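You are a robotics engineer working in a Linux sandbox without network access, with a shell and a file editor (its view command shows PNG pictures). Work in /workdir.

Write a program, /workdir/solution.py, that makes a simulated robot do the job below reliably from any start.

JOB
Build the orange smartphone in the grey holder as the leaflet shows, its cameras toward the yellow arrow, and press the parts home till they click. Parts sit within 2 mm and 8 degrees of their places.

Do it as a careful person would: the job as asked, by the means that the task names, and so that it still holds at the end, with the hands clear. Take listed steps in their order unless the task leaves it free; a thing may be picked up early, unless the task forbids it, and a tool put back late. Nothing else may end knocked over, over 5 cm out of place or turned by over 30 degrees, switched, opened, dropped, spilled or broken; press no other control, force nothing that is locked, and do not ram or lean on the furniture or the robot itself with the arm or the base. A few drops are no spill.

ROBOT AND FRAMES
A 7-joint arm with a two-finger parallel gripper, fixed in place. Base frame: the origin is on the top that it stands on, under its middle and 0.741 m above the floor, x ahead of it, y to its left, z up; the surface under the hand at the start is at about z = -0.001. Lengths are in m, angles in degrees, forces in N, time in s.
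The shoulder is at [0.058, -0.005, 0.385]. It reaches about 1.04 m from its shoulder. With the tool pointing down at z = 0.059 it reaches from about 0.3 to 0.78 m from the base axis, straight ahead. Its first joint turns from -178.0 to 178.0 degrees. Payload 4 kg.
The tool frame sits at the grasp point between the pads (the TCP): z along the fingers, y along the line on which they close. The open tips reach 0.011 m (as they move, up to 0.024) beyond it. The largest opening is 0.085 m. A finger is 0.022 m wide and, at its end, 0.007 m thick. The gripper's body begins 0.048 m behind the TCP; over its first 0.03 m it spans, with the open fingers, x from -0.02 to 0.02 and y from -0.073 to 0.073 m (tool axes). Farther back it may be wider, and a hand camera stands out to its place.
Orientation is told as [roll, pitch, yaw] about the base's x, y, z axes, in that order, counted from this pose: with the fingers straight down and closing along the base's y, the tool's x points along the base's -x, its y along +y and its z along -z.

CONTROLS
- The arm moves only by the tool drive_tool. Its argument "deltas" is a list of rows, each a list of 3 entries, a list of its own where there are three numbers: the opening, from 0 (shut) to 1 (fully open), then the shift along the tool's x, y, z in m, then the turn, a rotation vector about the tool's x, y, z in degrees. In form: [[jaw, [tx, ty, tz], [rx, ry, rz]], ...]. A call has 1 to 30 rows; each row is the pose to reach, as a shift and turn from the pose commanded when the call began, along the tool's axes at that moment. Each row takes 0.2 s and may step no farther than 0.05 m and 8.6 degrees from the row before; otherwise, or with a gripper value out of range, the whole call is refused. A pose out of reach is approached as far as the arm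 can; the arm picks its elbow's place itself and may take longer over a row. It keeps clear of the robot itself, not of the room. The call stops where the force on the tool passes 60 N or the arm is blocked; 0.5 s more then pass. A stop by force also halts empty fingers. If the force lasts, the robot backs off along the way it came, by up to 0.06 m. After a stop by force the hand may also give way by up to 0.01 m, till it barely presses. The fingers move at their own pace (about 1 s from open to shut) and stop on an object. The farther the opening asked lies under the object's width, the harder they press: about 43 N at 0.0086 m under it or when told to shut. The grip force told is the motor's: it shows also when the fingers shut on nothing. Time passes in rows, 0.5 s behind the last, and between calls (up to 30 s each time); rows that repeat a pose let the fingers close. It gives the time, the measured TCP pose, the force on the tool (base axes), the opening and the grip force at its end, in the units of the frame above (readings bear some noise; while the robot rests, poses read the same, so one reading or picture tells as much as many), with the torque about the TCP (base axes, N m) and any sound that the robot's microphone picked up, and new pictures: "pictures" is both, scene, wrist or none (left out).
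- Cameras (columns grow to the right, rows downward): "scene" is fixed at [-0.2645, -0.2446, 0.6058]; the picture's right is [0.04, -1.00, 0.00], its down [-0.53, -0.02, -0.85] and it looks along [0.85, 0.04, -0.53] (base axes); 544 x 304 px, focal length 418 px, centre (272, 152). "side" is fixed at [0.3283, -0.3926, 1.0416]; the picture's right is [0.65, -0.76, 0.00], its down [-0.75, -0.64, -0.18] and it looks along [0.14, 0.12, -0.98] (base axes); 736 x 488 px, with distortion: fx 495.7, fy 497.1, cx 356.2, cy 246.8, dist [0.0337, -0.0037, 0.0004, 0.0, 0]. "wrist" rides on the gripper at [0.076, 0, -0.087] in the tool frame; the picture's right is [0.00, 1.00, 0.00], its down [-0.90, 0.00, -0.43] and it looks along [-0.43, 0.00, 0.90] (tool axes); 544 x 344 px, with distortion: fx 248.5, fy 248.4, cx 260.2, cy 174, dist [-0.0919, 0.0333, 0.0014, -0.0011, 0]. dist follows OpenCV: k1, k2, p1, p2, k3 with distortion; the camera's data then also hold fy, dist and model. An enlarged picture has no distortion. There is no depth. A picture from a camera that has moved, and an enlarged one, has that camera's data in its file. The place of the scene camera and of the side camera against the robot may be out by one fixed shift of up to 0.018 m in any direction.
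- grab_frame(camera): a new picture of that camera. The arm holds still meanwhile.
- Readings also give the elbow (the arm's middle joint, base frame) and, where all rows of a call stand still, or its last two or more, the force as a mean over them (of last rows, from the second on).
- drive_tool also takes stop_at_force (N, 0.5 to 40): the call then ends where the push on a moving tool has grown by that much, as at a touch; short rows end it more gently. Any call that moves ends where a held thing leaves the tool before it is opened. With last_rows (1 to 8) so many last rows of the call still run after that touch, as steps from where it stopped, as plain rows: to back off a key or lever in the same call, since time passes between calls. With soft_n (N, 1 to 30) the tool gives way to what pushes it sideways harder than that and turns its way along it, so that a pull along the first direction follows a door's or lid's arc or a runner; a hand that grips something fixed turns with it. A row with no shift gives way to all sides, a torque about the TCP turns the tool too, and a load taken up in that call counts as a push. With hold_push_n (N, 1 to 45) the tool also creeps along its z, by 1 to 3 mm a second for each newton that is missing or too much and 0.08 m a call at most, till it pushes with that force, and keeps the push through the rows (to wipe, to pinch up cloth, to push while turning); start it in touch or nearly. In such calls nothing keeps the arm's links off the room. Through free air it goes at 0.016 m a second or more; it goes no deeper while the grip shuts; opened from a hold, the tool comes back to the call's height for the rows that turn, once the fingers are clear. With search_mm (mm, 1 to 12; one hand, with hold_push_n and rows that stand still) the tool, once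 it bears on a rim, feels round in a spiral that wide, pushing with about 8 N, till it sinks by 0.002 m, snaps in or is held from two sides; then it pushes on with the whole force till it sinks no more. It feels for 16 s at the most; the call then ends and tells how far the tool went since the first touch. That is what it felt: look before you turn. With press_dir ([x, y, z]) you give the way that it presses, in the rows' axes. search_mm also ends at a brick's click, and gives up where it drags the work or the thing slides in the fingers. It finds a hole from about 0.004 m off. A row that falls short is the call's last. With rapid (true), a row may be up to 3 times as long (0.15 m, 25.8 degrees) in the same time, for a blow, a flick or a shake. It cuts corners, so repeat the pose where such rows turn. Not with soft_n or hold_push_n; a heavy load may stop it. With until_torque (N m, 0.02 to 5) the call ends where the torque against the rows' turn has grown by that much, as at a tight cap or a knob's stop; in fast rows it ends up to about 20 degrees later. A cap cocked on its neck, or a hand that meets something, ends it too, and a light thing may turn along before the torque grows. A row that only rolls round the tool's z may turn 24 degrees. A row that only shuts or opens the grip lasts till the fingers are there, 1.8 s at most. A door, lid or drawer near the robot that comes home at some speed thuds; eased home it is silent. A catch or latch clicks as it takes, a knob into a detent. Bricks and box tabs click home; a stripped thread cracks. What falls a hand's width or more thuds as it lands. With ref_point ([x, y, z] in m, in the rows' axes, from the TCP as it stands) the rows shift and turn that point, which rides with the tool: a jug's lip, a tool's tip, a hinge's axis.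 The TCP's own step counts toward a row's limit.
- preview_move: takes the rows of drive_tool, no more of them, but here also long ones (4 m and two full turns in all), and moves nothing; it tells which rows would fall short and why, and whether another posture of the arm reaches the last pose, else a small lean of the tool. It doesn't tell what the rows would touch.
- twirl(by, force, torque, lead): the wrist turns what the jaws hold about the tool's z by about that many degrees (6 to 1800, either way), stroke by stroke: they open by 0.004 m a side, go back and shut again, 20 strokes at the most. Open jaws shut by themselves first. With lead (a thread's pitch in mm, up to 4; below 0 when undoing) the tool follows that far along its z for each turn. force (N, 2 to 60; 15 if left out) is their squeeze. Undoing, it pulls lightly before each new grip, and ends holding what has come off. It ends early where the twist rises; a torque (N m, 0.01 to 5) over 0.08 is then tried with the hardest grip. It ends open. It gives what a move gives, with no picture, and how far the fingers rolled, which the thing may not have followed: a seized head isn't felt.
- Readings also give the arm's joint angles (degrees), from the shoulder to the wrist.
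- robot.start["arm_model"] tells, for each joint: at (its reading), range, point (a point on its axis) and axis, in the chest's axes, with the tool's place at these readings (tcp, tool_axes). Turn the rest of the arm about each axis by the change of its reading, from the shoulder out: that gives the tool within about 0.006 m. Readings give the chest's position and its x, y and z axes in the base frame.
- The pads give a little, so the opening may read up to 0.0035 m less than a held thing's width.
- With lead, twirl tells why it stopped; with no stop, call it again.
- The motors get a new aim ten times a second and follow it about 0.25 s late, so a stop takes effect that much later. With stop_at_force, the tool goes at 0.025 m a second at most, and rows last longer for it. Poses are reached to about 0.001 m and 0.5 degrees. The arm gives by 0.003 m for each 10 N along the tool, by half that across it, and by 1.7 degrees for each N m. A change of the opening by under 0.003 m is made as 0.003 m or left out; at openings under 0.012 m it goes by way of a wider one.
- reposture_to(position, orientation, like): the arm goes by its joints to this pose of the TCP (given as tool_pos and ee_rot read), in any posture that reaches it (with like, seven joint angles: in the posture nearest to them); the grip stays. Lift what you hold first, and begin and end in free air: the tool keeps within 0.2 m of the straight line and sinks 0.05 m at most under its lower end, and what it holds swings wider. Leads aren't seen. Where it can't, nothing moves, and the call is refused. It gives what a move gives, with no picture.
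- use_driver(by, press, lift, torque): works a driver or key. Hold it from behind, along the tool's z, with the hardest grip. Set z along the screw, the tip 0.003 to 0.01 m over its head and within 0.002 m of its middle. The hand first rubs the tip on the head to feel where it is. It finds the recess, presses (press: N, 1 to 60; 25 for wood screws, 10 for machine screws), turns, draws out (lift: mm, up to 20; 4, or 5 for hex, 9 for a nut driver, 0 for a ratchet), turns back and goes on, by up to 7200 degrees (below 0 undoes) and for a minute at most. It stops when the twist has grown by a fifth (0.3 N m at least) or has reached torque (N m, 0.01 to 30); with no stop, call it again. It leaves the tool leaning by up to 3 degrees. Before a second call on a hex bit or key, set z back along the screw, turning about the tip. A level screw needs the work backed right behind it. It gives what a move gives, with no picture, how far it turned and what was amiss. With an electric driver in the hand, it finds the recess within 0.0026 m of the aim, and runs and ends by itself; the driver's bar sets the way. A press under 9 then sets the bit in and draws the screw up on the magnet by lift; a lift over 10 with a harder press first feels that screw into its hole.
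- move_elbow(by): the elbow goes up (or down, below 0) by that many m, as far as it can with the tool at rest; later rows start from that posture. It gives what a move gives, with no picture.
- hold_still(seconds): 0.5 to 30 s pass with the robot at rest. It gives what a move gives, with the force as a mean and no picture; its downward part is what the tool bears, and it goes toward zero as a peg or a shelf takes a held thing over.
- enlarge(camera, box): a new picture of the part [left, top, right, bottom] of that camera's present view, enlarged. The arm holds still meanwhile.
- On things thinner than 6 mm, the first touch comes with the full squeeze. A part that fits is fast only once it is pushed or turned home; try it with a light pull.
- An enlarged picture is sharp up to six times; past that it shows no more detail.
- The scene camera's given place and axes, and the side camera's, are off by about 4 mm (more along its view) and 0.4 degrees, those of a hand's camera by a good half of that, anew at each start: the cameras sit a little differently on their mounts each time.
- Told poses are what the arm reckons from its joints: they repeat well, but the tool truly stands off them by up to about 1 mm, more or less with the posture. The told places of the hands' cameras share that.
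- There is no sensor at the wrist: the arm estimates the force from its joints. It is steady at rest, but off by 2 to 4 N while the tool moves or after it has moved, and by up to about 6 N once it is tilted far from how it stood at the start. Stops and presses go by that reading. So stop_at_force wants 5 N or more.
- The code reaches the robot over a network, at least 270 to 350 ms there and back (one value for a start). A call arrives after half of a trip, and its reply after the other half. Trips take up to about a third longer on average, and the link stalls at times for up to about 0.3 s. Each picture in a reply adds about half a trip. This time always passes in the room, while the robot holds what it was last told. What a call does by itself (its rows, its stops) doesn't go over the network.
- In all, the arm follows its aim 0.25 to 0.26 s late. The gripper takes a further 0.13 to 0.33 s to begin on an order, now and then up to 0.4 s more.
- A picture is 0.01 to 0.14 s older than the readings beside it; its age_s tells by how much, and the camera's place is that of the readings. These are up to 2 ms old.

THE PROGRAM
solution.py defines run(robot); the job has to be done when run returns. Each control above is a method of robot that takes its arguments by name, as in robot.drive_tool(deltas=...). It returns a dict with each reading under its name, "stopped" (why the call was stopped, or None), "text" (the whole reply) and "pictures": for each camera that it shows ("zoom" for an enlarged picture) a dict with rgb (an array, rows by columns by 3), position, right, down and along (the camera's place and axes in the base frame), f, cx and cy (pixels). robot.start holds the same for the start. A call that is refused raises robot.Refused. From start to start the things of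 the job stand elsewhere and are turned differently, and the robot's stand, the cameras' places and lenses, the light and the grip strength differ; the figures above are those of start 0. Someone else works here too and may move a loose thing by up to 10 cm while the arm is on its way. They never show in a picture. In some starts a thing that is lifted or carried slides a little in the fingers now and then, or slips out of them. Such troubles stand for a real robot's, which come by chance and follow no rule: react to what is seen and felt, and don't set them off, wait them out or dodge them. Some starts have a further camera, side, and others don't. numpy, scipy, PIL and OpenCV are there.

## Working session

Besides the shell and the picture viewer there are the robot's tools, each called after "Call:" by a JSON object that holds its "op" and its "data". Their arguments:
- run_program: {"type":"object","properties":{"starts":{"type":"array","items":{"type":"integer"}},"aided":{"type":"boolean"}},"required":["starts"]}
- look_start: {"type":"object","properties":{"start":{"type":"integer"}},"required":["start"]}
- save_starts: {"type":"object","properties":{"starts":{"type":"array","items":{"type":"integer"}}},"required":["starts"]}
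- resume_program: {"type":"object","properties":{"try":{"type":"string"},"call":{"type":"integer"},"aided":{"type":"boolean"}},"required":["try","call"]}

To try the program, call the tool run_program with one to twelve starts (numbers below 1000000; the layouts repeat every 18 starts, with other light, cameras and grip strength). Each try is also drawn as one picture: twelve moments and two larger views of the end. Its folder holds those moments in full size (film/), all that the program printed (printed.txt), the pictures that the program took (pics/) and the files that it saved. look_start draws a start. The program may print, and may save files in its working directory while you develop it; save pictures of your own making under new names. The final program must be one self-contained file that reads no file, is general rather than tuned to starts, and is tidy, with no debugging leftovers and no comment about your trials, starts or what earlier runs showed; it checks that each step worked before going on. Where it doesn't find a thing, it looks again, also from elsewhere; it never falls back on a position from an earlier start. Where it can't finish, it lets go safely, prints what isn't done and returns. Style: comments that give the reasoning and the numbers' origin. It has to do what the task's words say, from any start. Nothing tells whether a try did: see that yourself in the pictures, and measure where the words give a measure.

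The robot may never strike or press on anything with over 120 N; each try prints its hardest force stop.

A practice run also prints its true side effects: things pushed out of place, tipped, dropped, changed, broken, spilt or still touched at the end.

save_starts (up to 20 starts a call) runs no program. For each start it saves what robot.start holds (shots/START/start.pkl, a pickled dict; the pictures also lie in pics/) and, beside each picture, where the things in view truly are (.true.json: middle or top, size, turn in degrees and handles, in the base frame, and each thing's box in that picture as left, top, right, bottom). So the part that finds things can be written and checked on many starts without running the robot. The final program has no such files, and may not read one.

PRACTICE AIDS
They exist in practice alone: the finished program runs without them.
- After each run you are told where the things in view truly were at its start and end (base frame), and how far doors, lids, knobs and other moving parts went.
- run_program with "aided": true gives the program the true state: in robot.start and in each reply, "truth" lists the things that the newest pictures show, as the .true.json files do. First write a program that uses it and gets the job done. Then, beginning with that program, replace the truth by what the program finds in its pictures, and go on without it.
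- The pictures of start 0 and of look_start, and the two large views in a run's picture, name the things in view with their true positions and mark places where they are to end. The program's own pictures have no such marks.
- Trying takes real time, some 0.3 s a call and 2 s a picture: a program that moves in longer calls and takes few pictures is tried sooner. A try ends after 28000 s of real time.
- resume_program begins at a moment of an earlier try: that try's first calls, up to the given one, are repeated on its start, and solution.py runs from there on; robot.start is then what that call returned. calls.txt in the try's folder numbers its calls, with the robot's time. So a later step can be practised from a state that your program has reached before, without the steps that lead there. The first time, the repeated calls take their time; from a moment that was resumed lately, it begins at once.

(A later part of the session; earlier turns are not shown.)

```bash
cd /workdir && wc -l src/*.py && ls
```

```text
   67 src/1_geometry.py
  233 src/2_kit.py
  281 src/3_vision.py
  218 src/4_arm.py
  296 src/5_bench.py
  579 src/6_job.py
 1674 total
__pycache__
dev
leaflet.png
pics
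runs
shots
solution.py
src
start0
```

```bash
cd /workdir && cat src/1_geometry.py src/2_kit.py
```

```text
"""Builds the orange smartphone in its holder, in the leaflet's order.

Lengths are in mm and angles in degrees; poses are 4 x 4 matrices in the base frame.
"""
import contextlib
import copy
import functools
import itertools
from dataclasses import dataclass

import cv2
import numpy as np
from scipy.ndimage import binary_fill_holes
from scipy.spatial.transform import Rotation


class Trouble(Exception):
    """A step did not work out."""


# ------------------------------------------------------------------ geometry

DOWN = np.diag([-1.0, 1.0, -1.0, 1.0])  # the tool's axes at roll = pitch = yaw = 0
inv = np.linalg.inv
norm = np.linalg.norm


def pose(place=(0, 0, 0), turn=(0, 0, 0)):
    T = np.eye(4)
    T[:3, :3] = cv2.Rodrigues(np.radians(np.asarray(turn, float)))[0]
    T[:3, 3] = place
    return T


def level(x=0.0, y=0.0, z=0.0, yaw=0.0):
    return pose((x, y, z), (0, 0, yaw))


def carry(T, points):
    return np.asarray(points) @ T[:3, :3].T + T[:3, 3]


def turn_of(T):
    return Rotation.from_matrix(T[:3, :3]).as_rotvec(degrees=True)


def yaw_of(T):
    return np.degrees(np.arctan2(-T[0, 1], T[1, 1]))


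def tilt_of(T):
    return np.degrees(np.arccos(min(1.0, abs(T[2, 2]))))


def flattened(T):
    return level(*T[:3, 3], yaw_of(T))


def wrap(angle, period=360.0):
    return (angle + period / 2) % period - period / 2


def apart(A, B):
    """Distance between two poses as seen from above."""
    return norm(A[:2, 3] - B[:2, 3])


# ------------------------------------------------------------------- the kit
# Sizes, patterns and colours are measured on enlarged pictures of the kit. A model's
# origin is the middle of its underside; +y is the end that goes toward the arrow.

STEEL, WHITE, BLACK, SLATE = (150, 150, 148), (185, 185, 180), (45, 45, 48), (100, 103, 112)
GOLD, COPPER, RED, ORANGE = (175, 138, 48), (170, 98, 52), (165, 45, 42), (195, 72, 42)
GREEN, BLUE, LENS, INK = (45, 108, 62), (40, 62, 120), (45, 55, 105), (15, 17, 27)


@dataclass
class Face:
    """A level rounded rectangle of one colour.

    Where a wall has the colour of the face above it, the edge that shows is the wall's
    foot. `near` and `far` give that height for the sides toward and away from the camera.
    """
    colour: tuple
    w: float
    h: float
    z: float
    r: float = 0.0
    x: float = 0.0
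    y: float = 0.0
    near: float = None
    far: float = None
    exact: bool = True  # whether the outline is true to the thing

    def depth(self, points):
        """How far points lie inside the outline (negative outside)."""
        d = abs(points[..., :2] - (self.x, self.y)) - (self.w / 2 - self.r, self.h / 2 - self.r)
        return self.r - norm(np.maximum(d, 0), axis=-1) - np.minimum(d.max(-1), 0)

    def outline(self, step):
        """Rows of x, y, outward normal, near height and far height along the outline."""
        a, b, rows = self.w / 2 - self.r, self.h / 2 - self.r, []

        def spread(half):
            n = int(np.ceil(2 * half / step)) if half > 0.35 else 0
            return ((np.arange(n) + 0.5) * 2 / max(n, 1) - 1) * half

        for s in (1, -1):
            rows += [(u, s * self.h / 2, 0, s) for u in spread(a)]
            rows += [(s * self.w / 2, u, s, 0) for u in spread(b)]
        if self.r > 1.2 or not rows:
            n = 4 * int(np.ceil(2 * self.r / step))
            for t in (np.arange(n) + 0.5) * 2 * np.pi / n:
                c, s = np.cos(t), np.sin(t)
                rows.append((np.sign(c) * a + self.r * c, np.sign(s) * b + self.r * s, c, s))
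        heights = [self.z if z is None else z for z in (self.near, self.far)]
        return np.array([(x + self.x, y + self.y, nx, ny, *heights) for x, y, nx, ny in rows])


def disc(colour, d, z, **more):
    return Face(colour, d, d, z, d / 2, **more)


def grid(colour, w, h, z, xs, ys, **more):
    return [Face(colour, w, h, z, x=x, y=y, **more) for x in xs for y in ys]


class Model:
    """How a thing looks from above: faces painted one over the other."""

    def __init__(self, name, height, folds, faces, rim=True, behind=None, legs=0.0):
        self.name, self.faces, self.height, self.behind = name, faces, height, behind
        self.legs = legs  # a bracket is a thin plate on two legs of this height, at its ends along x
        self.folds = folds  # it looks the same after 1/folds of a turn; 0 if it is round
        self.size = np.array([2 * max(abs(f.x) + f.w / 2 for f in faces),
                              2 * max(abs(f.y) + f.h / 2 for f in faces)])
        self.colours = np.array([f.colour for f in faces] + [behind or BLACK], float)
        outlines = [f.outline(np.sqrt(self.size.prod()) / 40 + 0.4) for f in faces if f.exact]
        edges = np.vstack(outlines)
        inner, outer = (self.face_at(edges[:, :2] + s * edges[:, 2:4]) for s in (-0.1, 0.1))
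        step = self.colours[outer] - self.colours[inner]
        keep = np.where(outer < 0, rim, step.any(1))
        # The colour step across an edge is known, except at the rim, where anything may lie behind.
        # Metal brightens and darkens with the light, so of a small step only the change of hue counts.
        step -= step.mean(1, keepdims=True) * (abs(step.mean(1, keepdims=True)) < 40)
        known = ((outer >= 0) | bool(behind)) & (norm(step, axis=1) > 10)
        step *= (known / np.maximum(norm(step, axis=1), 1))[:, None]
        self.edges, self.steps = edges[keep], step[keep]
        self.widths = np.repeat([min(f.w, f.h) for f in faces if f.exact], [len(o) for o in outlines])[keep]
        # Points away from all edges, with the face that each lies on, for comparing colours.
        points = (np.random.default_rng(0).random((300, 2)) - 0.5) * self.size
        index, clear = self.face_at(points), np.min([abs(f.depth(points)) for f in faces], 0)
        keep = (index >= 0) & (clear > 0.2 + self.size.min() / 100)
        self.patches = np.c_[points, self.height_at(points)][keep], index[keep]

    @functools.lru_cache(maxsize=None)
    def blurred(self, blur):
        """The colours at the patches when details are smeared over `blur` mm."""
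        points, own = self.patches
        index = self.face_at(points[:, None, :2] + blur * np.random.default_rng(0).normal(size=(24, 2)))
        return self.colours[np.where(index < 0, own[:, None], index)].mean(1)

    def overturned(self):
        """The plain shapes that a fallen part may show: on its back and, if it is stout, on a side."""
        body, (w, h), t = self.faces[0], self.size, self.height
        folds = 2 if self.folds == 1 else self.folds
        back = Face(body.colour, w, h, t - self.legs - 0.3, body.r, near=body.near if t > 5 else None)
        return [Model(self.name, t, folds, [back], behind=self.behind, legs=self.legs)] + [
            Model(self.name, high, 2, [Face(body.colour, long - 0.6, t, high - 0.4)])
            for long, high in {(w, h), (h, w)} if high < 4.5 * t]

    def face_at(self, points):
        index = np.full(points.shape[:-1], -1)
        for k, face in enumerate(self.faces):
            index[face.depth(points) > 0] = k
        return index

    def height_at(self, points):
        return np.array([face.z for face in self.faces] + [-np.inf])[self.face_at(points)]

    def corners(self, margin=0.0):
        x, y = self.size / 2 + margin
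        return np.array(list(itertools.product((-x, x), (-y, y), (0, self.height))))

    def box(self, T, margin=0.0):
        corners = self.corners(margin)
        return T, corners[0], corners[-1]


FLOOR, RIM = 2.4, 3.8  # heights of the frame's pocket floors and of the walls between them

JACK = Model("headphone jack", 4.2, 2, [
    Face(GREEN, 7, 14, 4.0, 0.8), *grid(GOLD, 1.5, 2.2, 4.2, (-2, 2), (-4, 0, 4))])
EARPIECE = Model("earpiece", 3.4, 2, [Face(STEEL, 15, 9, 3.1, 0.8), Face(BLACK, 12, 6, 3.4, 1.5)])
FRONT_CAMERA = Model("front camera", 4.0, 4, [
    Face(GOLD, 9, 9, 3.7, 0.8), disc(BLACK, 6.4, 4), disc(LENS, 1.4, 4)])
REAR_CAMERA = Model("rear camera", 5.0, 4, [
    Face(STEEL, 12, 12, 4.6, 0.8), disc(BLACK, 9.4, 5), disc(LENS, 2, 5)])
MOTOR = Model("vibration motor", 3.4, 0, [disc(STEEL, 9.9, 3.1), disc(RED, 8, 3.4)])
CARD_READER = Model("memory card reader", 3.2, 2, [
    Face(STEEL, 11, 14, 2.9, 0.8), *grid(GOLD, 0.8, 8, 3.2, np.arange(-3.5, 4, 1.4), (0,))])
SIM_READER = Model("sim reader", 3.2, 2, [
    Face(STEEL, 11, 24, 2.9, 0.8), *grid(BLACK, 2, 4, 3.2, (-2.4, 2.4), (-7, 0, 7))])
SPEAKER = Model("loudspeaker", 4.2, 2, [
    Face(BLACK, 19, 15, 3.9, 1.5, near=0.5), Face(SLATE, 14, 10, 4.2, 2)])
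PORT_BOARD = Model("charging port board", 4.2, 1, [
    Face(GREEN, 28, 15, 1.5, 1, near=0.8), Face(STEEL, 8.8, 7, 4.2, 0.8, 2.6, -4, exact=False),
    Face(BLACK, 8, 3.4, 2.6, 0, -8, 3.7, near=1.6),
    *[Face(STEEL, 0.8, 1.5, 1.6, x=x, y=y) for x, y in ((-2.67, 5.5), (4.9, 5.25), (-9.87, -1.15))],
    *[Face(STEEL, 1.5, 0.8, 1.6, x=x, y=y) for x, y in ((5.33, 3.52), (-9.24, 0.52), (-6.97, -5.69), (-5.67, 0))]])
MAIN_BOARD = Model("main board", 2.6, 1, [
    Face(BLUE, 50, 22, 2.6, 1), Face(WHITE, 3.8, 13.2, 2.6, x=21.6),
    Face(GOLD, 14.55, 16.55, 1.6, 0.8, 11, near=2.6), Face(BLUE, 12.5, 14.5, 1.6, 0.5, 11),
    Face(GOLD, 24.55, 16.55, 1.6, 0.8, -10.5, near=2.6), Face(BLUE, 22.5, 14.5, 1.6, 0.5, -10.5),
    Face(BLACK, 8, 9, 1.6, x=11), Face(BLACK, 11, 11, 1.6, x=-13), Face(BLACK, 5, 7, 1.6, x=-3.5, y=2)])
SMALL_SHIELD = Model("small shield", 2.8, 2, [
    Face(COPPER, 14, 16, 2.5, 0.6), *grid(BLACK, 1, 1, 2.8, (-3.5, 3.5), (-4, 0, 4), r=0.5)])
LARGE_SHIELD = Model("large shield", 2.8, 2, [
    Face(STEEL, 24, 16, 2.5, 0.6), *grid(BLACK, 1, 1, 2.8, (-6, 6), (-4, 0, 4), r=0.5)])
BATTERY = Model("battery", 4.6, 1, [
    Face(BLACK, 40, 57, 4.2, 1.5, near=0.5), Face(WHITE, 38, 49, 4.6, 0.5, y=-3),
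    Face(COPPER, 38, 5.6, 4.6, y=24.9)], rim=False)  # its black rim does not show on the frame
WIDE_BRACKET = Model("wide bracket", 4.8, 2, [
    Face(BLACK, 53.2, 21, 4.6, near=3.8), Face(SLATE, 40, 14, 4.8)], legs=3.6)
NARROW_BRACKET = Model("narrow bracket", 4.2, 2, [
    Face(WHITE, 52.6, 14, 4.0), *grid(GOLD, 40, 1.4, 4.2, (0,), (-3, 3))], legs=3.0)
COVER = Model("orange cover", 7.8, 1, [
    Face(ORANGE, 59, 126, 7.8, 8, near=0), disc(GOLD, 8, 6.8, y=26),
    disc(BLACK, 10, 7.1, x=-18, y=51)], behind=SLATE)  # all else is less orange
COVER_PATCH = Model("patch of the cover", 7.8, 0, [disc(ORANGE, 7, 7.8)])
SENSOR = Model("fingerprint sensor", 2.8, 0, [disc(STEEL, 11.8, 2.5), disc(WHITE, 10, 2.8, exact=False)])
# In some light the sensor's steel is as bright as its white face. Only the edge between them tells its top from its back.
SENSOR_FACE = Model("sensor's face", 2.8, 0, [disc(STEEL, 11.8, 2.5), disc(WHITE, 10, 2.8)], rim=False)
GLASS = Model("camera glass", 2.8, 4, [
    Face(STEEL, 15, 15, 2.5, 1.5), Face(INK, 13, 13, 2.8, 1), disc(LENS, 7, 2.8)])

# The middles of the frame's pockets, which are 0.3 mm wider all round than their parts.
POCKETS = {JACK: (22, 50), EARPIECE: (-2, 53), FRONT_CAMERA: (12, 53), REAR_CAMERA: (-18, 51),
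           MOTOR: (21, -32), CARD_READER: (21, -16), SIM_READER: (21, 6), SPEAKER: (15, -50),
           PORT_BOARD: (-10.5, -50), MAIN_BOARD: (0, 31.5), BATTERY: (-6.5, -10.5)}
FRAME = Model("frame", RIM, 1, [
    Face(STEEL, 59, 126, FLOOR, 8), Face(BLACK, 56.4, 123.4, RIM, 6.7, near=FLOOR),
    *[Face(STEEL, *(part.size + 0.6), FLOOR, 0 if part.folds else 5.3, x, y, near=RIM)
      for part, (x, y) in POCKETS.items()]], rim=False)  # its shiny rim shows several edges

# The holder's bed carries the frame. The arrow is drawn as a disc inside its triangle.
PLATE, BED = 10.2, 24.0
SCREW_HEADS = grid(WHITE, 7.6, 7.6, PLATE + 1, (-42.5, 42.5), (-79, 79), r=3.8)
HOLDER = Model("holder", BED, 1, [
    Face(SLATE, 101, 174, PLATE, 6, near=0), Face(BLACK, 45, 134, BED, near=PLATE),
    *grid(BLACK, 67, 16, BED + 3, (0,), (-59, 59), near=PLATE), *SCREW_HEADS,
    disc(GOLD, 13, BED, y=75, exact=False)])
HOLDER_BOXES = [((-50.5, -87, 0), (50.5, 87, PLATE + 1)), ((-22.5, -67, 0), (22.5, 87, BED))] + [
    ((x - 5.5, y - 8, 0), (x + 5.5, y + 8, BED + 3.9)) for x in (-28, 28) for y in (-59, 59)]

# The sides of the two shut fingers as the wrist camera sees them, with the slit between the pads.
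FINGERS = Model("fingers", 0, 2, [Face(SLATE, 11.2, 33.8, 0), Face(BLACK, 1.6, 33.8, 0)])


@dataclass(eq=False)
class Step:
    """A part, what it goes onto, and its seat there."""
    part: Model
    base: Model
    seat: np.ndarray
    proud: float = 0.0  # how far a catch holds it above its seat until it is pressed; 0 if it drops in
    walls: float = 1.6  # how high above the seat something is in its way
    entry: tuple = (0, 0, 4.5)  # where it comes in from

    @property
    def release(self):
        """A catch takes hold of its part some 2 mm up. Were the part still in the fingers, the frame would shake."""
        return 3.6 * bool(self.proud)

    @property
    def hover(self):
        """The height above the seat at which the part is lined up."""
        return max(self.walls + 0.35, self.release)


def pocket(part, proud=0.0, **more):
    return Step(part, FRAME, level(*POCKETS[part], FLOOR), proud, **more)


# The leaflet's steps 2 to 12, one to a line. Within a line, the order leaves room for the fingers.
STEPS = [
    Step(FRAME, HOLDER, level(z=BED), walls=6),
    pocket(JACK), pocket(EARPIECE),
    pocket(FRONT_CAMERA, 1.4), pocket(REAR_CAMERA, 1.4),
    pocket(MOTOR), pocket(CARD_READER), pocket(SIM_READER),
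    pocket(SPEAKER), pocket(PORT_BOARD, 1.4),
    pocket(MAIN_BOARD, 1.4, entry=(0, -1.4, 0)),  # from above it would catch the jack, 0.5 mm away
    Step(LARGE_SHIELD, MAIN_BOARD, level(-10.5, 0, 1.8), 1.2), Step(SMALL_SHIELD, MAIN_BOARD, level(11, 0, 1.8), 1.2),
    pocket(BATTERY, 1.4, walls=4.2),
    Step(WIDE_BRACKET, FRAME, level(0, 31.5, RIM), 1.4), Step(NARROW_BRACKET, FRAME, level(0, -50, RIM), 1.4),
    Step(COVER, FRAME, level(z=FLOOR), 1.4, walls=7),
    Step(SENSOR, COVER, level(0, 26, 6.8), 1.2), Step(GLASS, COVER, level(-18, 51, 6.8), 1.2)]
```

```bash
cd /workdir && cat src/3_vision.py
```

```text
# -------------------------------------------------------------------- vision


def told_pose(picture):
    T = pose(np.array(picture["position"]) * 1000)
    T[:3, :3] = Rotation.from_matrix(np.transpose([picture[k] for k in ("right", "down", "along")])).as_matrix()
    return T


class View:
    """An undistorted picture, its camera's pose, and boxes (pose, low, high) that hide things in it."""

    def __init__(self, picture, T=None, boxes=()):
        rgb, self.f = np.ascontiguousarray(picture["rgb"]), picture["f"]
        self.centre = np.array([picture["cx"], picture["cy"]]) - 0.5
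        if picture.get("dist") is not None:
            K = np.array([[self.f, 0, self.centre[0]], [0, self.f, self.centre[1]], [0, 0, 1]])
            lens = K.copy()
            lens[1, 1] = picture.get("fy", self.f)
            rgb = cv2.undistort(rgb, lens, np.array(picture["dist"], float), None, K)
        self.rgb = cv2.GaussianBlur(rgb.astype(np.float32), (0, 0), 0.7)
        self.shape = np.array(rgb.shape[1::-1])
        self.T = told_pose(picture) if T is None else T
        self.boxes = list(boxes)

    def behind(self, boxes):
        """The same view with more things in the way."""
        view = copy.copy(self)
        view.boxes = self.boxes + boxes
        return view

    def pixels(self, points):
        q = (points - self.T[:3, 3]) @ self.T[:3, :3]
        return self.centre + self.f * q[..., :2] / np.maximum(q[..., 2:], 1)

    def sample(self, pixels):
        return cv2.remap(self.rgb, np.clip(pixels, -9, 9999).astype(np.float32), None, cv2.INTER_CUBIC,
                         borderMode=cv2.BORDER_REPLICATE)

    def slide(self, T, z):
        """Moves a pose along the line of sight to the height z."""
        ray = T[:3, 3] - self.T[:3, 3]
        return pose(ray * (z - T[2, 3]) / ray[2]) @ T

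    def grain(self, point):
        """The size of a pixel at a point."""
        return max((point - self.T[:3, 3]) @ self.T[:3, 2], 1) / self.f

    def shows(self, points):
        pixels = self.pixels(points)
        seen = ((pixels > 3) & (pixels < self.shape - 4)).all(-1)
        for T, low, high in self.boxes:
            eye = carry(inv(T), self.T[:3, 3])
            ray = carry(inv(T), points) - eye + 1e-9
            a, b = (low - eye) / ray, (high - eye) / ray
            enter, leave = np.minimum(a, b).max(-1), np.maximum(a, b).min(-1)
            seen &= (enter > leave) | (enter > 1) | (leave < 0)
        return seen


def edges_of(model, T, eye):
    """The model's edge points and normals, in its own axes, as they show from `eye`."""
    e = model.edges
    toward = ((carry(inv(T), eye)[:2] - e[:, :2]) * e[:, 2:4]).sum(1) > 0
    return np.c_[e[:, :2], np.where(toward, e[:, 4], e[:, 5])], np.c_[e[:, 2:4], np.zeros(len(e))]


class Match:
    """The picture's edges within `reach` pixels of where a model at T would have them."""

    def __init__(self, view, model, T, reach):
        points, normals = edges_of(model, T, view.T[:3, 3])
        seen = view.shows(carry(T, points)) & (model.widths > 3 * view.grain(T[:3, 3]))
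        self.count, self.points, self.across = seen.sum(), points[seen], np.zeros((0, 2))
        self.found = self.weight = self.skew = np.zeros(0)
        known, side = model.steps[seen].any(1), np.argmax(np.c_[normals, -normals][seen], 1)
        # Many things have a like outline, so the pattern inside has to agree as well; if there is none, every side.
        self.kinds = (known, ~known) if model.steps.any() else [side == k for k in set(side)]
        if not self.count:
            return
        normals, steps = normals[seen], model.steps[seen]
        at = view.pixels(carry(T, self.points))
        along = view.pixels(carry(T, self.points + 0.1 * np.cross(normals, (0, 0, 1)))) - at
        along /= norm(along, axis=1)[:, None]
        across = along[:, ::-1] * (1, -1)
        outward = view.pixels(carry(T, self.points + 0.1 * normals)) - at
        self.across = across * np.sign((outward * across).sum(1))[:, None]
        s = np.arange(-reach - 1.5, reach + 1.6, 0.5)
        line = at[:, None] + s[:, None] * self.across[:, None]
        left, middle, right = (view.sample(line + k * along[:, None]) for k in (-1.2, 0, 1.2))
        profile = (left + middle + right) / 3
        slope, s = profile[:, 4:] - profile[:, :-4], s[3:-3]
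        power = np.where(known[:, None], (slope * steps[:, None]).sum(2), norm(slope, axis=2))
        before, here, after = power[:, :-2], power[:, 1:-1], power[:, 2:]
        peaks = np.where((here >= before) & (here >= after) & (here > 6), here, 0)  # grain stays under 6
        best = np.arange(self.count), np.argmax(np.sqrt(peaks) * np.exp(-0.5 * (s / reach) ** 2), 1)
        a, b, c = before[best], here[best], after[best]
        offset = s[best[1]] + np.clip(0.25 * (a - c) / np.minimum(a - 2 * b + c, -1e-6), -0.25, 0.25)
        self.found = (at * self.across).sum(1) + offset
        # In a mesh or in print there is some edge everywhere, but it seldom runs the right way.
        self.skew = norm((right - left)[:, 3:-3][best], axis=1) / np.maximum(norm(slope[:, 1:-1][best], axis=1), 6)
        self.skew *= np.minimum(model.widths[seen] / view.grain(T[:3, 3]) / 10, 1)  # small shapes look rounded
        # Rims are bevelled and catch the light, so printed edges count for more.
        self.weight = (peaks[best] > 0) * np.where(known, 1.0, 0.25)

    def misses(self, view, T):
        return (view.pixels(carry(T, self.points)) * self.across).sum(1) - self.found


def reaches(views, T, off):
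    """How many pixels to look for edges, round by round, if a pose is right to about `off` mm."""
    return np.geomspace(np.clip(off / min(view.grain(T[:3, 3]) for view in views), 3, 24), 2, 4)


def adjust(sights, spread, rounds):
    """Robust least squares on edges.

    sights(x) lists (view, model, pose) for the unknowns x, which lie within about `spread`
    of zero. Returns x and, for each sight, the share of its visible edges that agree.
    """
    x, stiffness = np.zeros(len(spread)), 1 / np.square(spread)
    for reach in rounds:
        matches = [Match(*sight, reach) for sight in sights(x)]

        def misses(values):
            return np.concatenate([m.misses(view, T) for m, (view, _, T) in zip(matches, sights(values))])

        r, weight = misses(x), np.concatenate([m.weight for m in matches])
        J = np.stack([(misses(x + e) - r) * 1e3 for e in 1e-3 * np.eye(len(x))], 1)
        d = np.zeros(len(x))
        for k in range(6):
            w = weight / (1 + ((r + J @ d) / max(0.7, reach / (1 + k))) ** 2) ** 2 / 0.4 ** 2
            d = -np.linalg.solve((J.T * w) @ J + np.diag(stiffness), (J.T * w) @ r + stiffness * x)
        x += d
    shares = []
    for m, (view, _, T) in zip(matches, sights(x)):
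        slack = 1 + np.where(m.weight < 1, 0.2, 0.03) / view.grain(T[:3, 3])
        agree = (m.weight > 0) & (m.skew < 0.6) & (abs(m.misses(view, T)) < slack)
        worst = sorted(agree[kind].mean() for kind in m.kinds if kind.sum() >= 4)[:2]
        shares.append(np.sqrt(worst[0] * worst[-1]) if worst else 0.0)
    return x, shares


def fit(model, views, T, spread, off=0.8):
    """Refines a pose that is right to about `off` mm; returns it and the least share of agreeing edges."""
    def sights(x):
        moved = T @ pose(x[:3], x[3:6])
        # Each further picture's told place is good to 0.15 mm against the first one's.
        shifts = np.vstack([np.zeros(3), x[6:].reshape(-1, 3)])
        return [(view, model, pose(shift) @ moved) for view, shift in zip(views, shifts)]

    x, shares = adjust(sights, [*spread] + [0.15] * (3 * len(views) - 3), reaches(views, T, off))
    return T @ pose(x[:3], x[3:6]), min(shares)


def hue(rgb):
    """Colour without brightness, and brightness, both on a log scale."""
    logs = np.log(np.maximum(rgb, 0) + 15)
    return logs - logs.mean(-1, keepdims=True), logs.mean(-1)


def likeness(view, model, T):
    """How well the colours inside the outline agree with the model's, from 0 to 1."""
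    points, index = model.patches
    points = carry(T, points)
    seen = view.shows(points)
    if seen.mean() < 0.25:
        return 0.0
    index = index[seen]
    tint, light = hue(view.sample(view.pixels(points[seen])[None])[0])
    tint0, light0 = hue(model.blurred(round(1.2 * view.grain(T[:3, 3]), 1))[seen])
    weight = 1 / np.sqrt(np.bincount(index)[index])
    gain = np.clip(np.average(light - light0, weights=weight), -0.7, 0.6)  # from deep shade to glare
    miss = (norm(tint - tint0, axis=1) / (0.25 + 0.3 * norm(tint0, axis=1))) ** 4 + ((light - light0 - gain) / 0.55) ** 4
    return np.average(1 / (1 + miss), weights=weight)


@dataclass
class Sighting:
    score: float
    T: np.ndarray
    shape: Model

    def seen_in(self, view):
        """The score, less the share of the thing that is out of sight."""
        return self.score * view.shows(carry(self.T, self.shape.patches[0])).mean()


def lattice(T, n, cell, z=0.0):
    """A square grid of points that reaches n cells from a pose's origin."""
    ticks = np.arange(-n, n + 1) * cell
    return carry(T, np.dstack([*np.meshgrid(ticks, ticks), np.full((len(ticks),) * 2, z)]))


def laid_flat(view, points, cell):
    """The picture laid onto a grid of points, on a log scale."""
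    over = int(np.clip(round(cell / view.grain(points.mean((0, 1)))), 1, 3))
    flat = view.sample(cv2.resize(view.pixels(points), None, fx=over, fy=over))
    flat = cv2.resize(flat, points.shape[1::-1], interpolation=cv2.INTER_AREA)
    return cv2.GaussianBlur(np.log(np.maximum(flat, 0) + 25), (0, 0), 0.6)


def edge_directions(view, points, cell):
    """The doubled direction of the picture's edges at a grid of points."""
    flat = laid_flat(view, points, cell)
    gx, gy = (cv2.Sobel(flat, -1, *order, scale=1 / 8) for order in ((1, 0), (0, 1)))
    xx, yy, xy = (gx * gx).sum(2), (gy * gy).sum(2), (gx * gy).sum(2)
    return (np.dstack([xx - yy, 2 * xy]) * (view.shows(points) / (xx + yy + 0.06 ** 2))[..., None]).astype(np.float32)


def spot(view, model, guess, radius, swing=180.0, spread=(2, 2, 0.5, 0.1, 0.1, 5)):
    """Sightings of a model within `radius` and `swing` of a guess, in the guess's plane, best first.

    Edge directions propose places whatever lies behind; fitted edges and colours then score them.
    A wide search is made on a coarse grid first.
    """
    eye, top, coarse = view.T[:3, 3], np.median(model.edges[:, 5]), radius > 30
    size = np.sqrt(model.size.prod())
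    cell = max(size / 30 + 0.4 if coarse else size / 45, 0.25, 0.8 * view.grain(guess[:3, 3]))
    half = int(norm(model.size) / 2 / cell) + 3
    n = int(radius / cell) + half
    ticks = np.arange(-n, n + 1) * cell
    field = edge_directions(view, lattice(guess, n, cell, top), cell)
    swing = min(swing, 180 / model.folds) if model.folds else 0
    yaws = np.linspace(-swing, swing, 2 * int(np.radians(swing) * half / 1.7 + 1) + 1) if swing > 3 else [0]
    scores = []
    for yaw in yaws:
        turn = level(yaw=yaw)
        edge, normal = (carry(turn, v[model.widths > 2 * cell]) for v in edges_of(model, guess @ turn, eye))
        ray = carry(inv(guess), eye) - edge
        edge = edge + ray * (top - edge[:, 2:]) / ray[:, 2:]
        column, row = np.clip(np.round(edge[:, :2] / cell).astype(int) + half, 0, 2 * half).T
        pattern = np.zeros((2 * half + 1, 2 * half + 1, 2), np.float32)
        np.add.at(pattern, (row, column), np.c_[normal[:, 0] ** 2 - normal[:, 1] ** 2, 2 * normal[:, 0] * normal[:, 1]])
        scores.append(cv2.matchTemplate(field, pattern / len(edge), cv2.TM_CCORR))
    scores = np.array(scores)
    best, ranked = scores.max(0), []
    peaks = np.argwhere((best > 0.15) & (best == cv2.dilate(best, np.ones((5, 5)))))
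    for r, c in sorted(peaks, key=lambda peak: -best[tuple(peak)])[:25]:
        # Edges hardly tell a thing from itself turned end for end; its colours do.
        for reverse in (0, 180) if swing == 180 else (0,):
            T = guess @ level(ticks[c + half], ticks[r + half], 0, yaws[scores[:, r, c].argmax()] + reverse)
            ranked.append(Sighting(best[r, c] * likeness(view, model, T), T, model))
    sightings = []
    for candidate in sorted(ranked, key=lambda s: -s.score)[:3]:
        if candidate.score > 0.08 and coarse:
            sightings += spot(view, model, candidate.T, min(3 * cell, 30), 8, spread)[:1]
        elif candidate.score > 0.08 and not any(s.score > 0.9 for s in sightings):
            T, share = fit(model, [view], candidate.T, spread, 2 * cell)
            sightings.append(Sighting(share * likeness(view, model, T), T, model))
    return sorted(sightings, key=lambda s: -s.score)


def blobs(view, part, middle, half):
    """Poses of patches that stand out from what is round them and could be the part, seen from any side."""
    cell = max(part.size.min() / 15, 1)
    points = lattice(middle, int(half / cell), cell)
    flat = np.clip((laid_flat(view, points, cell) - 3.1) * 100, 0, 255).astype(np.uint8)
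    odd = (norm(flat - cv2.medianBlur(flat, 45).astype(float), axis=2) > 45) & view.shows(points)
    odd = cv2.morphologyEx(odd.astype(np.uint8), cv2.MORPH_OPEN, np.ones((3, 3)))  # drops thin shadows
    _, _, sizes, centres = cv2.connectedComponentsWithStats(odd)
    return [pose(points[round(row), round(column)] - middle[:3, 3]) @ middle
            for (column, row), area in zip(centres[1:], sizes[1:, cv2.CC_STAT_AREA] * cell ** 2)
            if 0.7 * part.size.min() * part.height < area < 3 * part.size.prod()]


def shows_face(view, part, T):
    """The cover and the sensor look alike from both sides, but for a hole and a fine ring."""
    if part is COVER:
        hole = T @ level(*POCKETS[REAR_CAMERA])
        return view.shows(carry(hole, COVER_PATCH.corners())).all() and likeness(view, COVER_PATCH, hole) < 0.5
    return part is not SENSOR or fit(SENSOR_FACE, [view], T, (1, 1, 2, 0.1, 0.1, 0.1))[1] > 0.4


def on_side(view, part, shape, T):
    """The pose of a part that stands on a side: it faces the camera if its pattern shows, and else away."""
    if carry(inv(T), view.T[:3, 3])[1] < 0:
        T = T @ level(yaw=180)
    upright = pose((0, -part.height / 2, shape.height / 2), (-90, 0, 0)) @ level(yaw=90 * (shape.height != part.size[1]))
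    facing = any(s.score > 0.4 for half in (0, 180) for s in spot(view, part, T @ upright @ level(yaw=half), 3, 0))
    return T @ level(yaw=180 * (not facing)) @ upright
```

```bash
cd /workdir && cat src/4_arm.py
```

```text
# ------------------------------------------------------------------- the arm

OPEN, PAD = 85.0, 11.0  # the widest opening, and half a finger's width
GIVE = 2.3  # N for each mm that the hand is sent on past a touch


def fingertip(opening):
    """How far the tips reach beyond the TCP; they swing on links 57.5 mm long, and give when pressed together."""
    return np.sqrt(57.5 ** 2 - (opening / 2 - 5.5) ** 2) - 33.4 - 0.3 * (opening < 1)


def line(A, B, step=40.0, turn=8.0):
    """Poses from A (left out) to B, one for each row."""
    shift, turning = B[:3, 3] - A[:3, 3], turn_of(inv(A) @ B)
    n = int(max(norm(shift) / step, norm(turning) / turn)) + 1
    return [pose(shift * k / n) @ A @ pose(turn=turning * k / n) for k in range(1, n + 1)]


def raised(T, by):
    return level(z=by) @ T


class Arm:
    """Moves the tool and takes pictures with the wrist camera."""

    def __init__(self, robot):
        self.robot, self.jaw, self.clicks = robot, OPEN, 0
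        start = robot.start
        self.read(start)
        self.lens = start["pictures"]["wrist"]
        self.mount = inv(self.T) @ told_pose(self.lens)
        joints = (np.array(start["arm_model"]["point"]) @ start["chest axes"] + start["chest position"]) * 1000
        self.shoulder = np.append(joints[0, :2], joints[1, 2])
        self.links = norm(np.diff([joints[1], joints[3], joints[5], self.T[:3, 3]], axis=0), axis=1)
        upper, fore, _ = self.links
        # The wrist's distance from the shoulder with the elbow almost folded, and almost straight.
        bends = np.radians([start["arm_model"]["range"][3][1] - 1, 16])
        self.spans = np.sqrt(upper ** 2 + fore ** 2 + 2 * upper * fore * np.cos(bends))

    def read(self, reply):
        self.T = pose(np.array(reply["tool_pos"]) * 1000)
        self.T[:3, :3] = Rotation.from_euler("xyz", reply["ee_rot"], degrees=True).as_matrix() @ DOWN[:3, :3]
        self.opening, self.stopped = reply["opening"] * 1000, reply["stopped"]
        self.joints, self.force = np.array(reply["joint angles"]), np.array(reply["contact_force"])
        heard = str(reply.get("heard"))
        self.clicks += heard.count("snap") + heard.count("click") - heard.count("pop")  # a catch pops as it lets go

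    def command(self, control, may_stop=False, **arguments):
        try:
            self.read(getattr(self.robot, control)(**arguments))
        except self.robot.Refused as refusal:
            raise Trouble(f"the robot refused: {refusal}") from refusal
        if self.stopped and not may_stop:
            raise Trouble(f"the arm {self.stopped}")

    def holds(self):
        return self.opening > self.jaw + 1.2

    def wrist(self, T):
        return carry(T, (0, 0, -self.links[2])) - self.shoulder

    def heading(self, T):
        """The yaw at which the last joint is in the middle of its range (the camera faces outward)."""
        x, y, _ = self.wrist(T)
        return np.degrees(np.arctan2(y, x)) + 180

    def twist(self, T):
        return wrap(yaw_of(T) - self.heading(T))

    def leeway(self, T):
        """How far a pose is within reach."""
        span = norm(self.wrist(T))
        return min(span - self.spans[0], self.spans[1] - span)

    def bend(self, T):
        """How far the wrist is bent in a pose, with the elbow up."""
        (upper, fore, _), wrist = self.links, self.wrist(T)
        span = norm(wrist)
        slope = np.arcsin(wrist[2] / span) - np.arccos(min((span ** 2 + fore ** 2 - upper ** 2) / (2 * span * fore), 1))
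        return np.degrees(np.arccos(np.append(wrist[:2] / norm(wrist[:2]) * np.cos(slope), np.sin(slope)) @ T[:3, 2]))

    def within_reach(self, T):
        wrist = self.wrist(T)
        radius = np.clip(norm(wrist[:2]), *np.sqrt(np.maximum(self.spans ** 2 - wrist[2] ** 2, 0)))
        return level(*wrist[:2] * (radius / norm(wrist[:2]) - 1)) @ T

    def upright(self, x, y, z, twist=0.0):
        return level(x, y, z, self.heading(level(x, y) @ DOWN) + twist) @ DOWN

    def drive(self, poses, rest=3, **options):
        """Rows count from the measured pose, so that a call that fell short does not mislead the next.

        The arm lags behind its aim, so the last pose is held for `rest` more rows before it is read.
        """
        steps = [inv(self.T) @ T for T in poses + poses[-1:] * rest]
        rows = [[self.jaw / OPEN, (S[:3, 3] / 1000).tolist(), turn_of(S).tolist()] for S in steps]
        self.command("drive_tool", bool(options), deltas=rows, **options)

    def is_at(self, T, slack):
        miss = inv(self.T) @ T
        return norm(miss[:3, 3]) < slack and norm(turn_of(miss)) < slack / 2

    def follow(self, poses):
        """Drives along a path through free air; returns whether the arm kept to it."""
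        for k in range(0, len(poses), 25):
            path = [self.T] + line(self.T, poses[k], 48, 8.5) + poses[k + 1:k + 25]
            self.drive(path[1:])
            if norm(self.force) > 13:  # twice what the estimate may be off by
                back = path[np.argmin([norm((T - self.T)[:3, 3]) for T in path[1:]])::-1][:4]
                self.drive(line(self.T, back[0]) + back[1:])
                raise Trouble("the hand met something")
            if not self.is_at(path[-1], 12):
                return False
        return True

    def move(self, T, step=40.0):
        for _ in range(3):
            self.follow(line(self.T, T, step))
            if self.is_at(T, 2.5):
                return
        raise Trouble("the arm does not get to its aim")

    def rise(self, by):
        self.drive(line(self.T, raised(self.T, by), 10))

    def grip(self, opening):
        self.jaw = float(np.clip(opening, 0, OPEN))
        self.drive([self.T], rest=0)

    def travel(self, goal, height):
        """Goes up, across at `height` and down to the goal, turning the way that the last joint allows."""
        A, B = (self.within_reach(raised(T, max(height - T[2, 3], 0))) for T in (self.T, goal))
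        wound = self.joints[4] + self.joints[6]
        twist = wound + wrap(self.twist(A) - wound)
        turning = self.heading(B) - self.heading(A) + self.twist(B) - twist
        leans = [turn_of(level(yaw=-yaw_of(T)) @ T @ DOWN) for T in (A, B)]
        change = leans[1] - leans[0]
        way = np.linspace(0, 1, int(max(apart(A, B) / 30, (abs(turning) + min(norm(change), 15)) / 8)) + 2)
        shares = [(t, t) for t in way]
        if norm(change) > 15:  # a leaning hand sweeps wide, so the way is made at the least lean
            least = np.clip(-leans[0] @ change / (change @ change), 0, 1)
            lean = np.linspace(0, 1, int(norm(change) / 6) + 2)
            shares = [(0, s) for s in lean[lean < least]] + [(t, least) for t in way] + [(1, s) for s in lean[lean > least]]
        across = [self.within_reach(level(*A[:3, 3] * (1 - t) + B[:3, 3] * t, yaw_of(A) + turning * t)
                                    @ pose(turn=leans[0] * (1 - s) + leans[1] * s) @ DOWN) for t, s in shares]
        path = [T for ends in zip([self.T, A] + across, [A] + across) for T in line(*ends, turn=8.4)]
        # The elbow and the wrist drift round over many moves; they are put back while the hand is empty.
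        if not self.follow(path) or not self.holds() and (abs(self.joints[2]) > 40 or abs(self.joints[4]) > 100):
            self.reposture(self.within_reach(raised(B, 50)))
        if not self.is_at(goal, 2.5):
            self.move(goal)

    def reposture(self, T):
        if self.T[2, 3] < T[2, 3] - 5:
            self.follow(line(self.T, self.within_reach(raised(self.T, T[2, 3] - self.T[2, 3]))))
        angles = Rotation.from_matrix((T @ DOWN)[:3, :3]).as_euler("xyz", degrees=True)
        with contextlib.suppress(self.robot.Refused):  # the posture that the arm has may still do
            self.read(self.robot.reposture_to(position=(T[:3, 3] / 1000).tolist(), orientation=angles.tolist(),
                                              like=[self.heading(T) - 180, 45, 0, 95, 0, 40, self.twist(T)]))

    def jog(self, goal, points, slack, entry=(0, 0, 0)):
        """One try at bringing points that ride with the tool within `slack` (x, y, z) of their goal.

        The arm ignores steps under a millimetre, and after a larger one it lands some 0.25 mm long
        or short. So it backs out along `entry`, steps to and fro along each axis that is still off,
        and comes back. Returns whether it had to.
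        """
        here = carry(self.T, points)
        misses = carry(goal, points) - here
        move, middle = misses.mean(0), here.mean(0)
        off = abs(move) > slack
        askew = (abs(misses - move) > np.maximum(slack, 0.2)).any()
        if not (askew or off.any()):
            return False
        move *= off * np.where(abs(move) > 0.9, 1, 0.7)  # small misses are partly chance
        there = pose(middle + move, askew * 0.8 * turn_of(goal @ inv(self.T))) @ pose(-middle) @ self.T
        if askew or off[:2].any():
            outside = pose(entry) @ there
            aside = pose(1.6 * off) @ outside @ level(yaw=1.2 * askew)
            path = [outside] * bool(np.any(entry)) + line(pose(entry) @ self.T, aside) + [aside, outside, outside]
        else:
            path = [raised(there, 1.6)] * 2
        self.drive(path + [there])
        return True

    def settle(self, goal, points, slack, entry=(0, 0, 0)):
        for k in range(12):
            if not self.jog(goal, points, np.multiply(slack, 1 + k / 10), entry):
                return

    def touch(self, depth, force=6.0):
        """Sinks slowly until something bears; returns whether it did."""
        self.drive(line(self.T, raised(self.T, -depth), max(1.0, depth / 29)), rest=0, stop_at_force=force)
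        return bool(self.stopped)

    def fingers(self):
        """Boxes round the pads, their backs and their links."""
        half, tip, boxes = self.opening / 2, fingertip(self.opening), []
        for T in (self.T, self.T @ level(yaw=180)):
            boxes += [(T, np.array([-12, half - 0.2, tip - 40]), np.array([12, half + 8, tip + 0.5])),
                      (T, np.array([-9, half + 6, tip - 40]), np.array([9, half + 17, tip - 4])),
                      (T, np.array([-20, max(half - 6, min(half, 9)), -80]), np.array([20, half + 50, tip - 38]))]
        return boxes

    def look(self, points=None):
        """A picture of the given points, as large as it gets, or of the whole view."""
        camera, size = self.T @ self.mount, np.array(self.lens["rgb"].shape[1::-1])
        low, high = np.zeros(2), size
        if points is not None:
            q = carry(inv(camera), points)
            pixels = (self.lens["cx"], self.lens["cy"]) + self.lens["f"] * q[:, :2] / np.maximum(q[:, 2:], 1)
            low, high = np.clip([pixels.min(0), pixels.max(0)], 0, size)
        extent = size * max(((high - low) / size).max(), 1 / 6)
        corner = np.clip((low + high - extent) / 2, 0, size - extent)
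        reply = self.robot.enlarge(camera="wrist", box=[int(v) for v in (*corner, *(corner + extent))])
        return View(reply["pictures"]["zoom"], camera, self.fingers())
```

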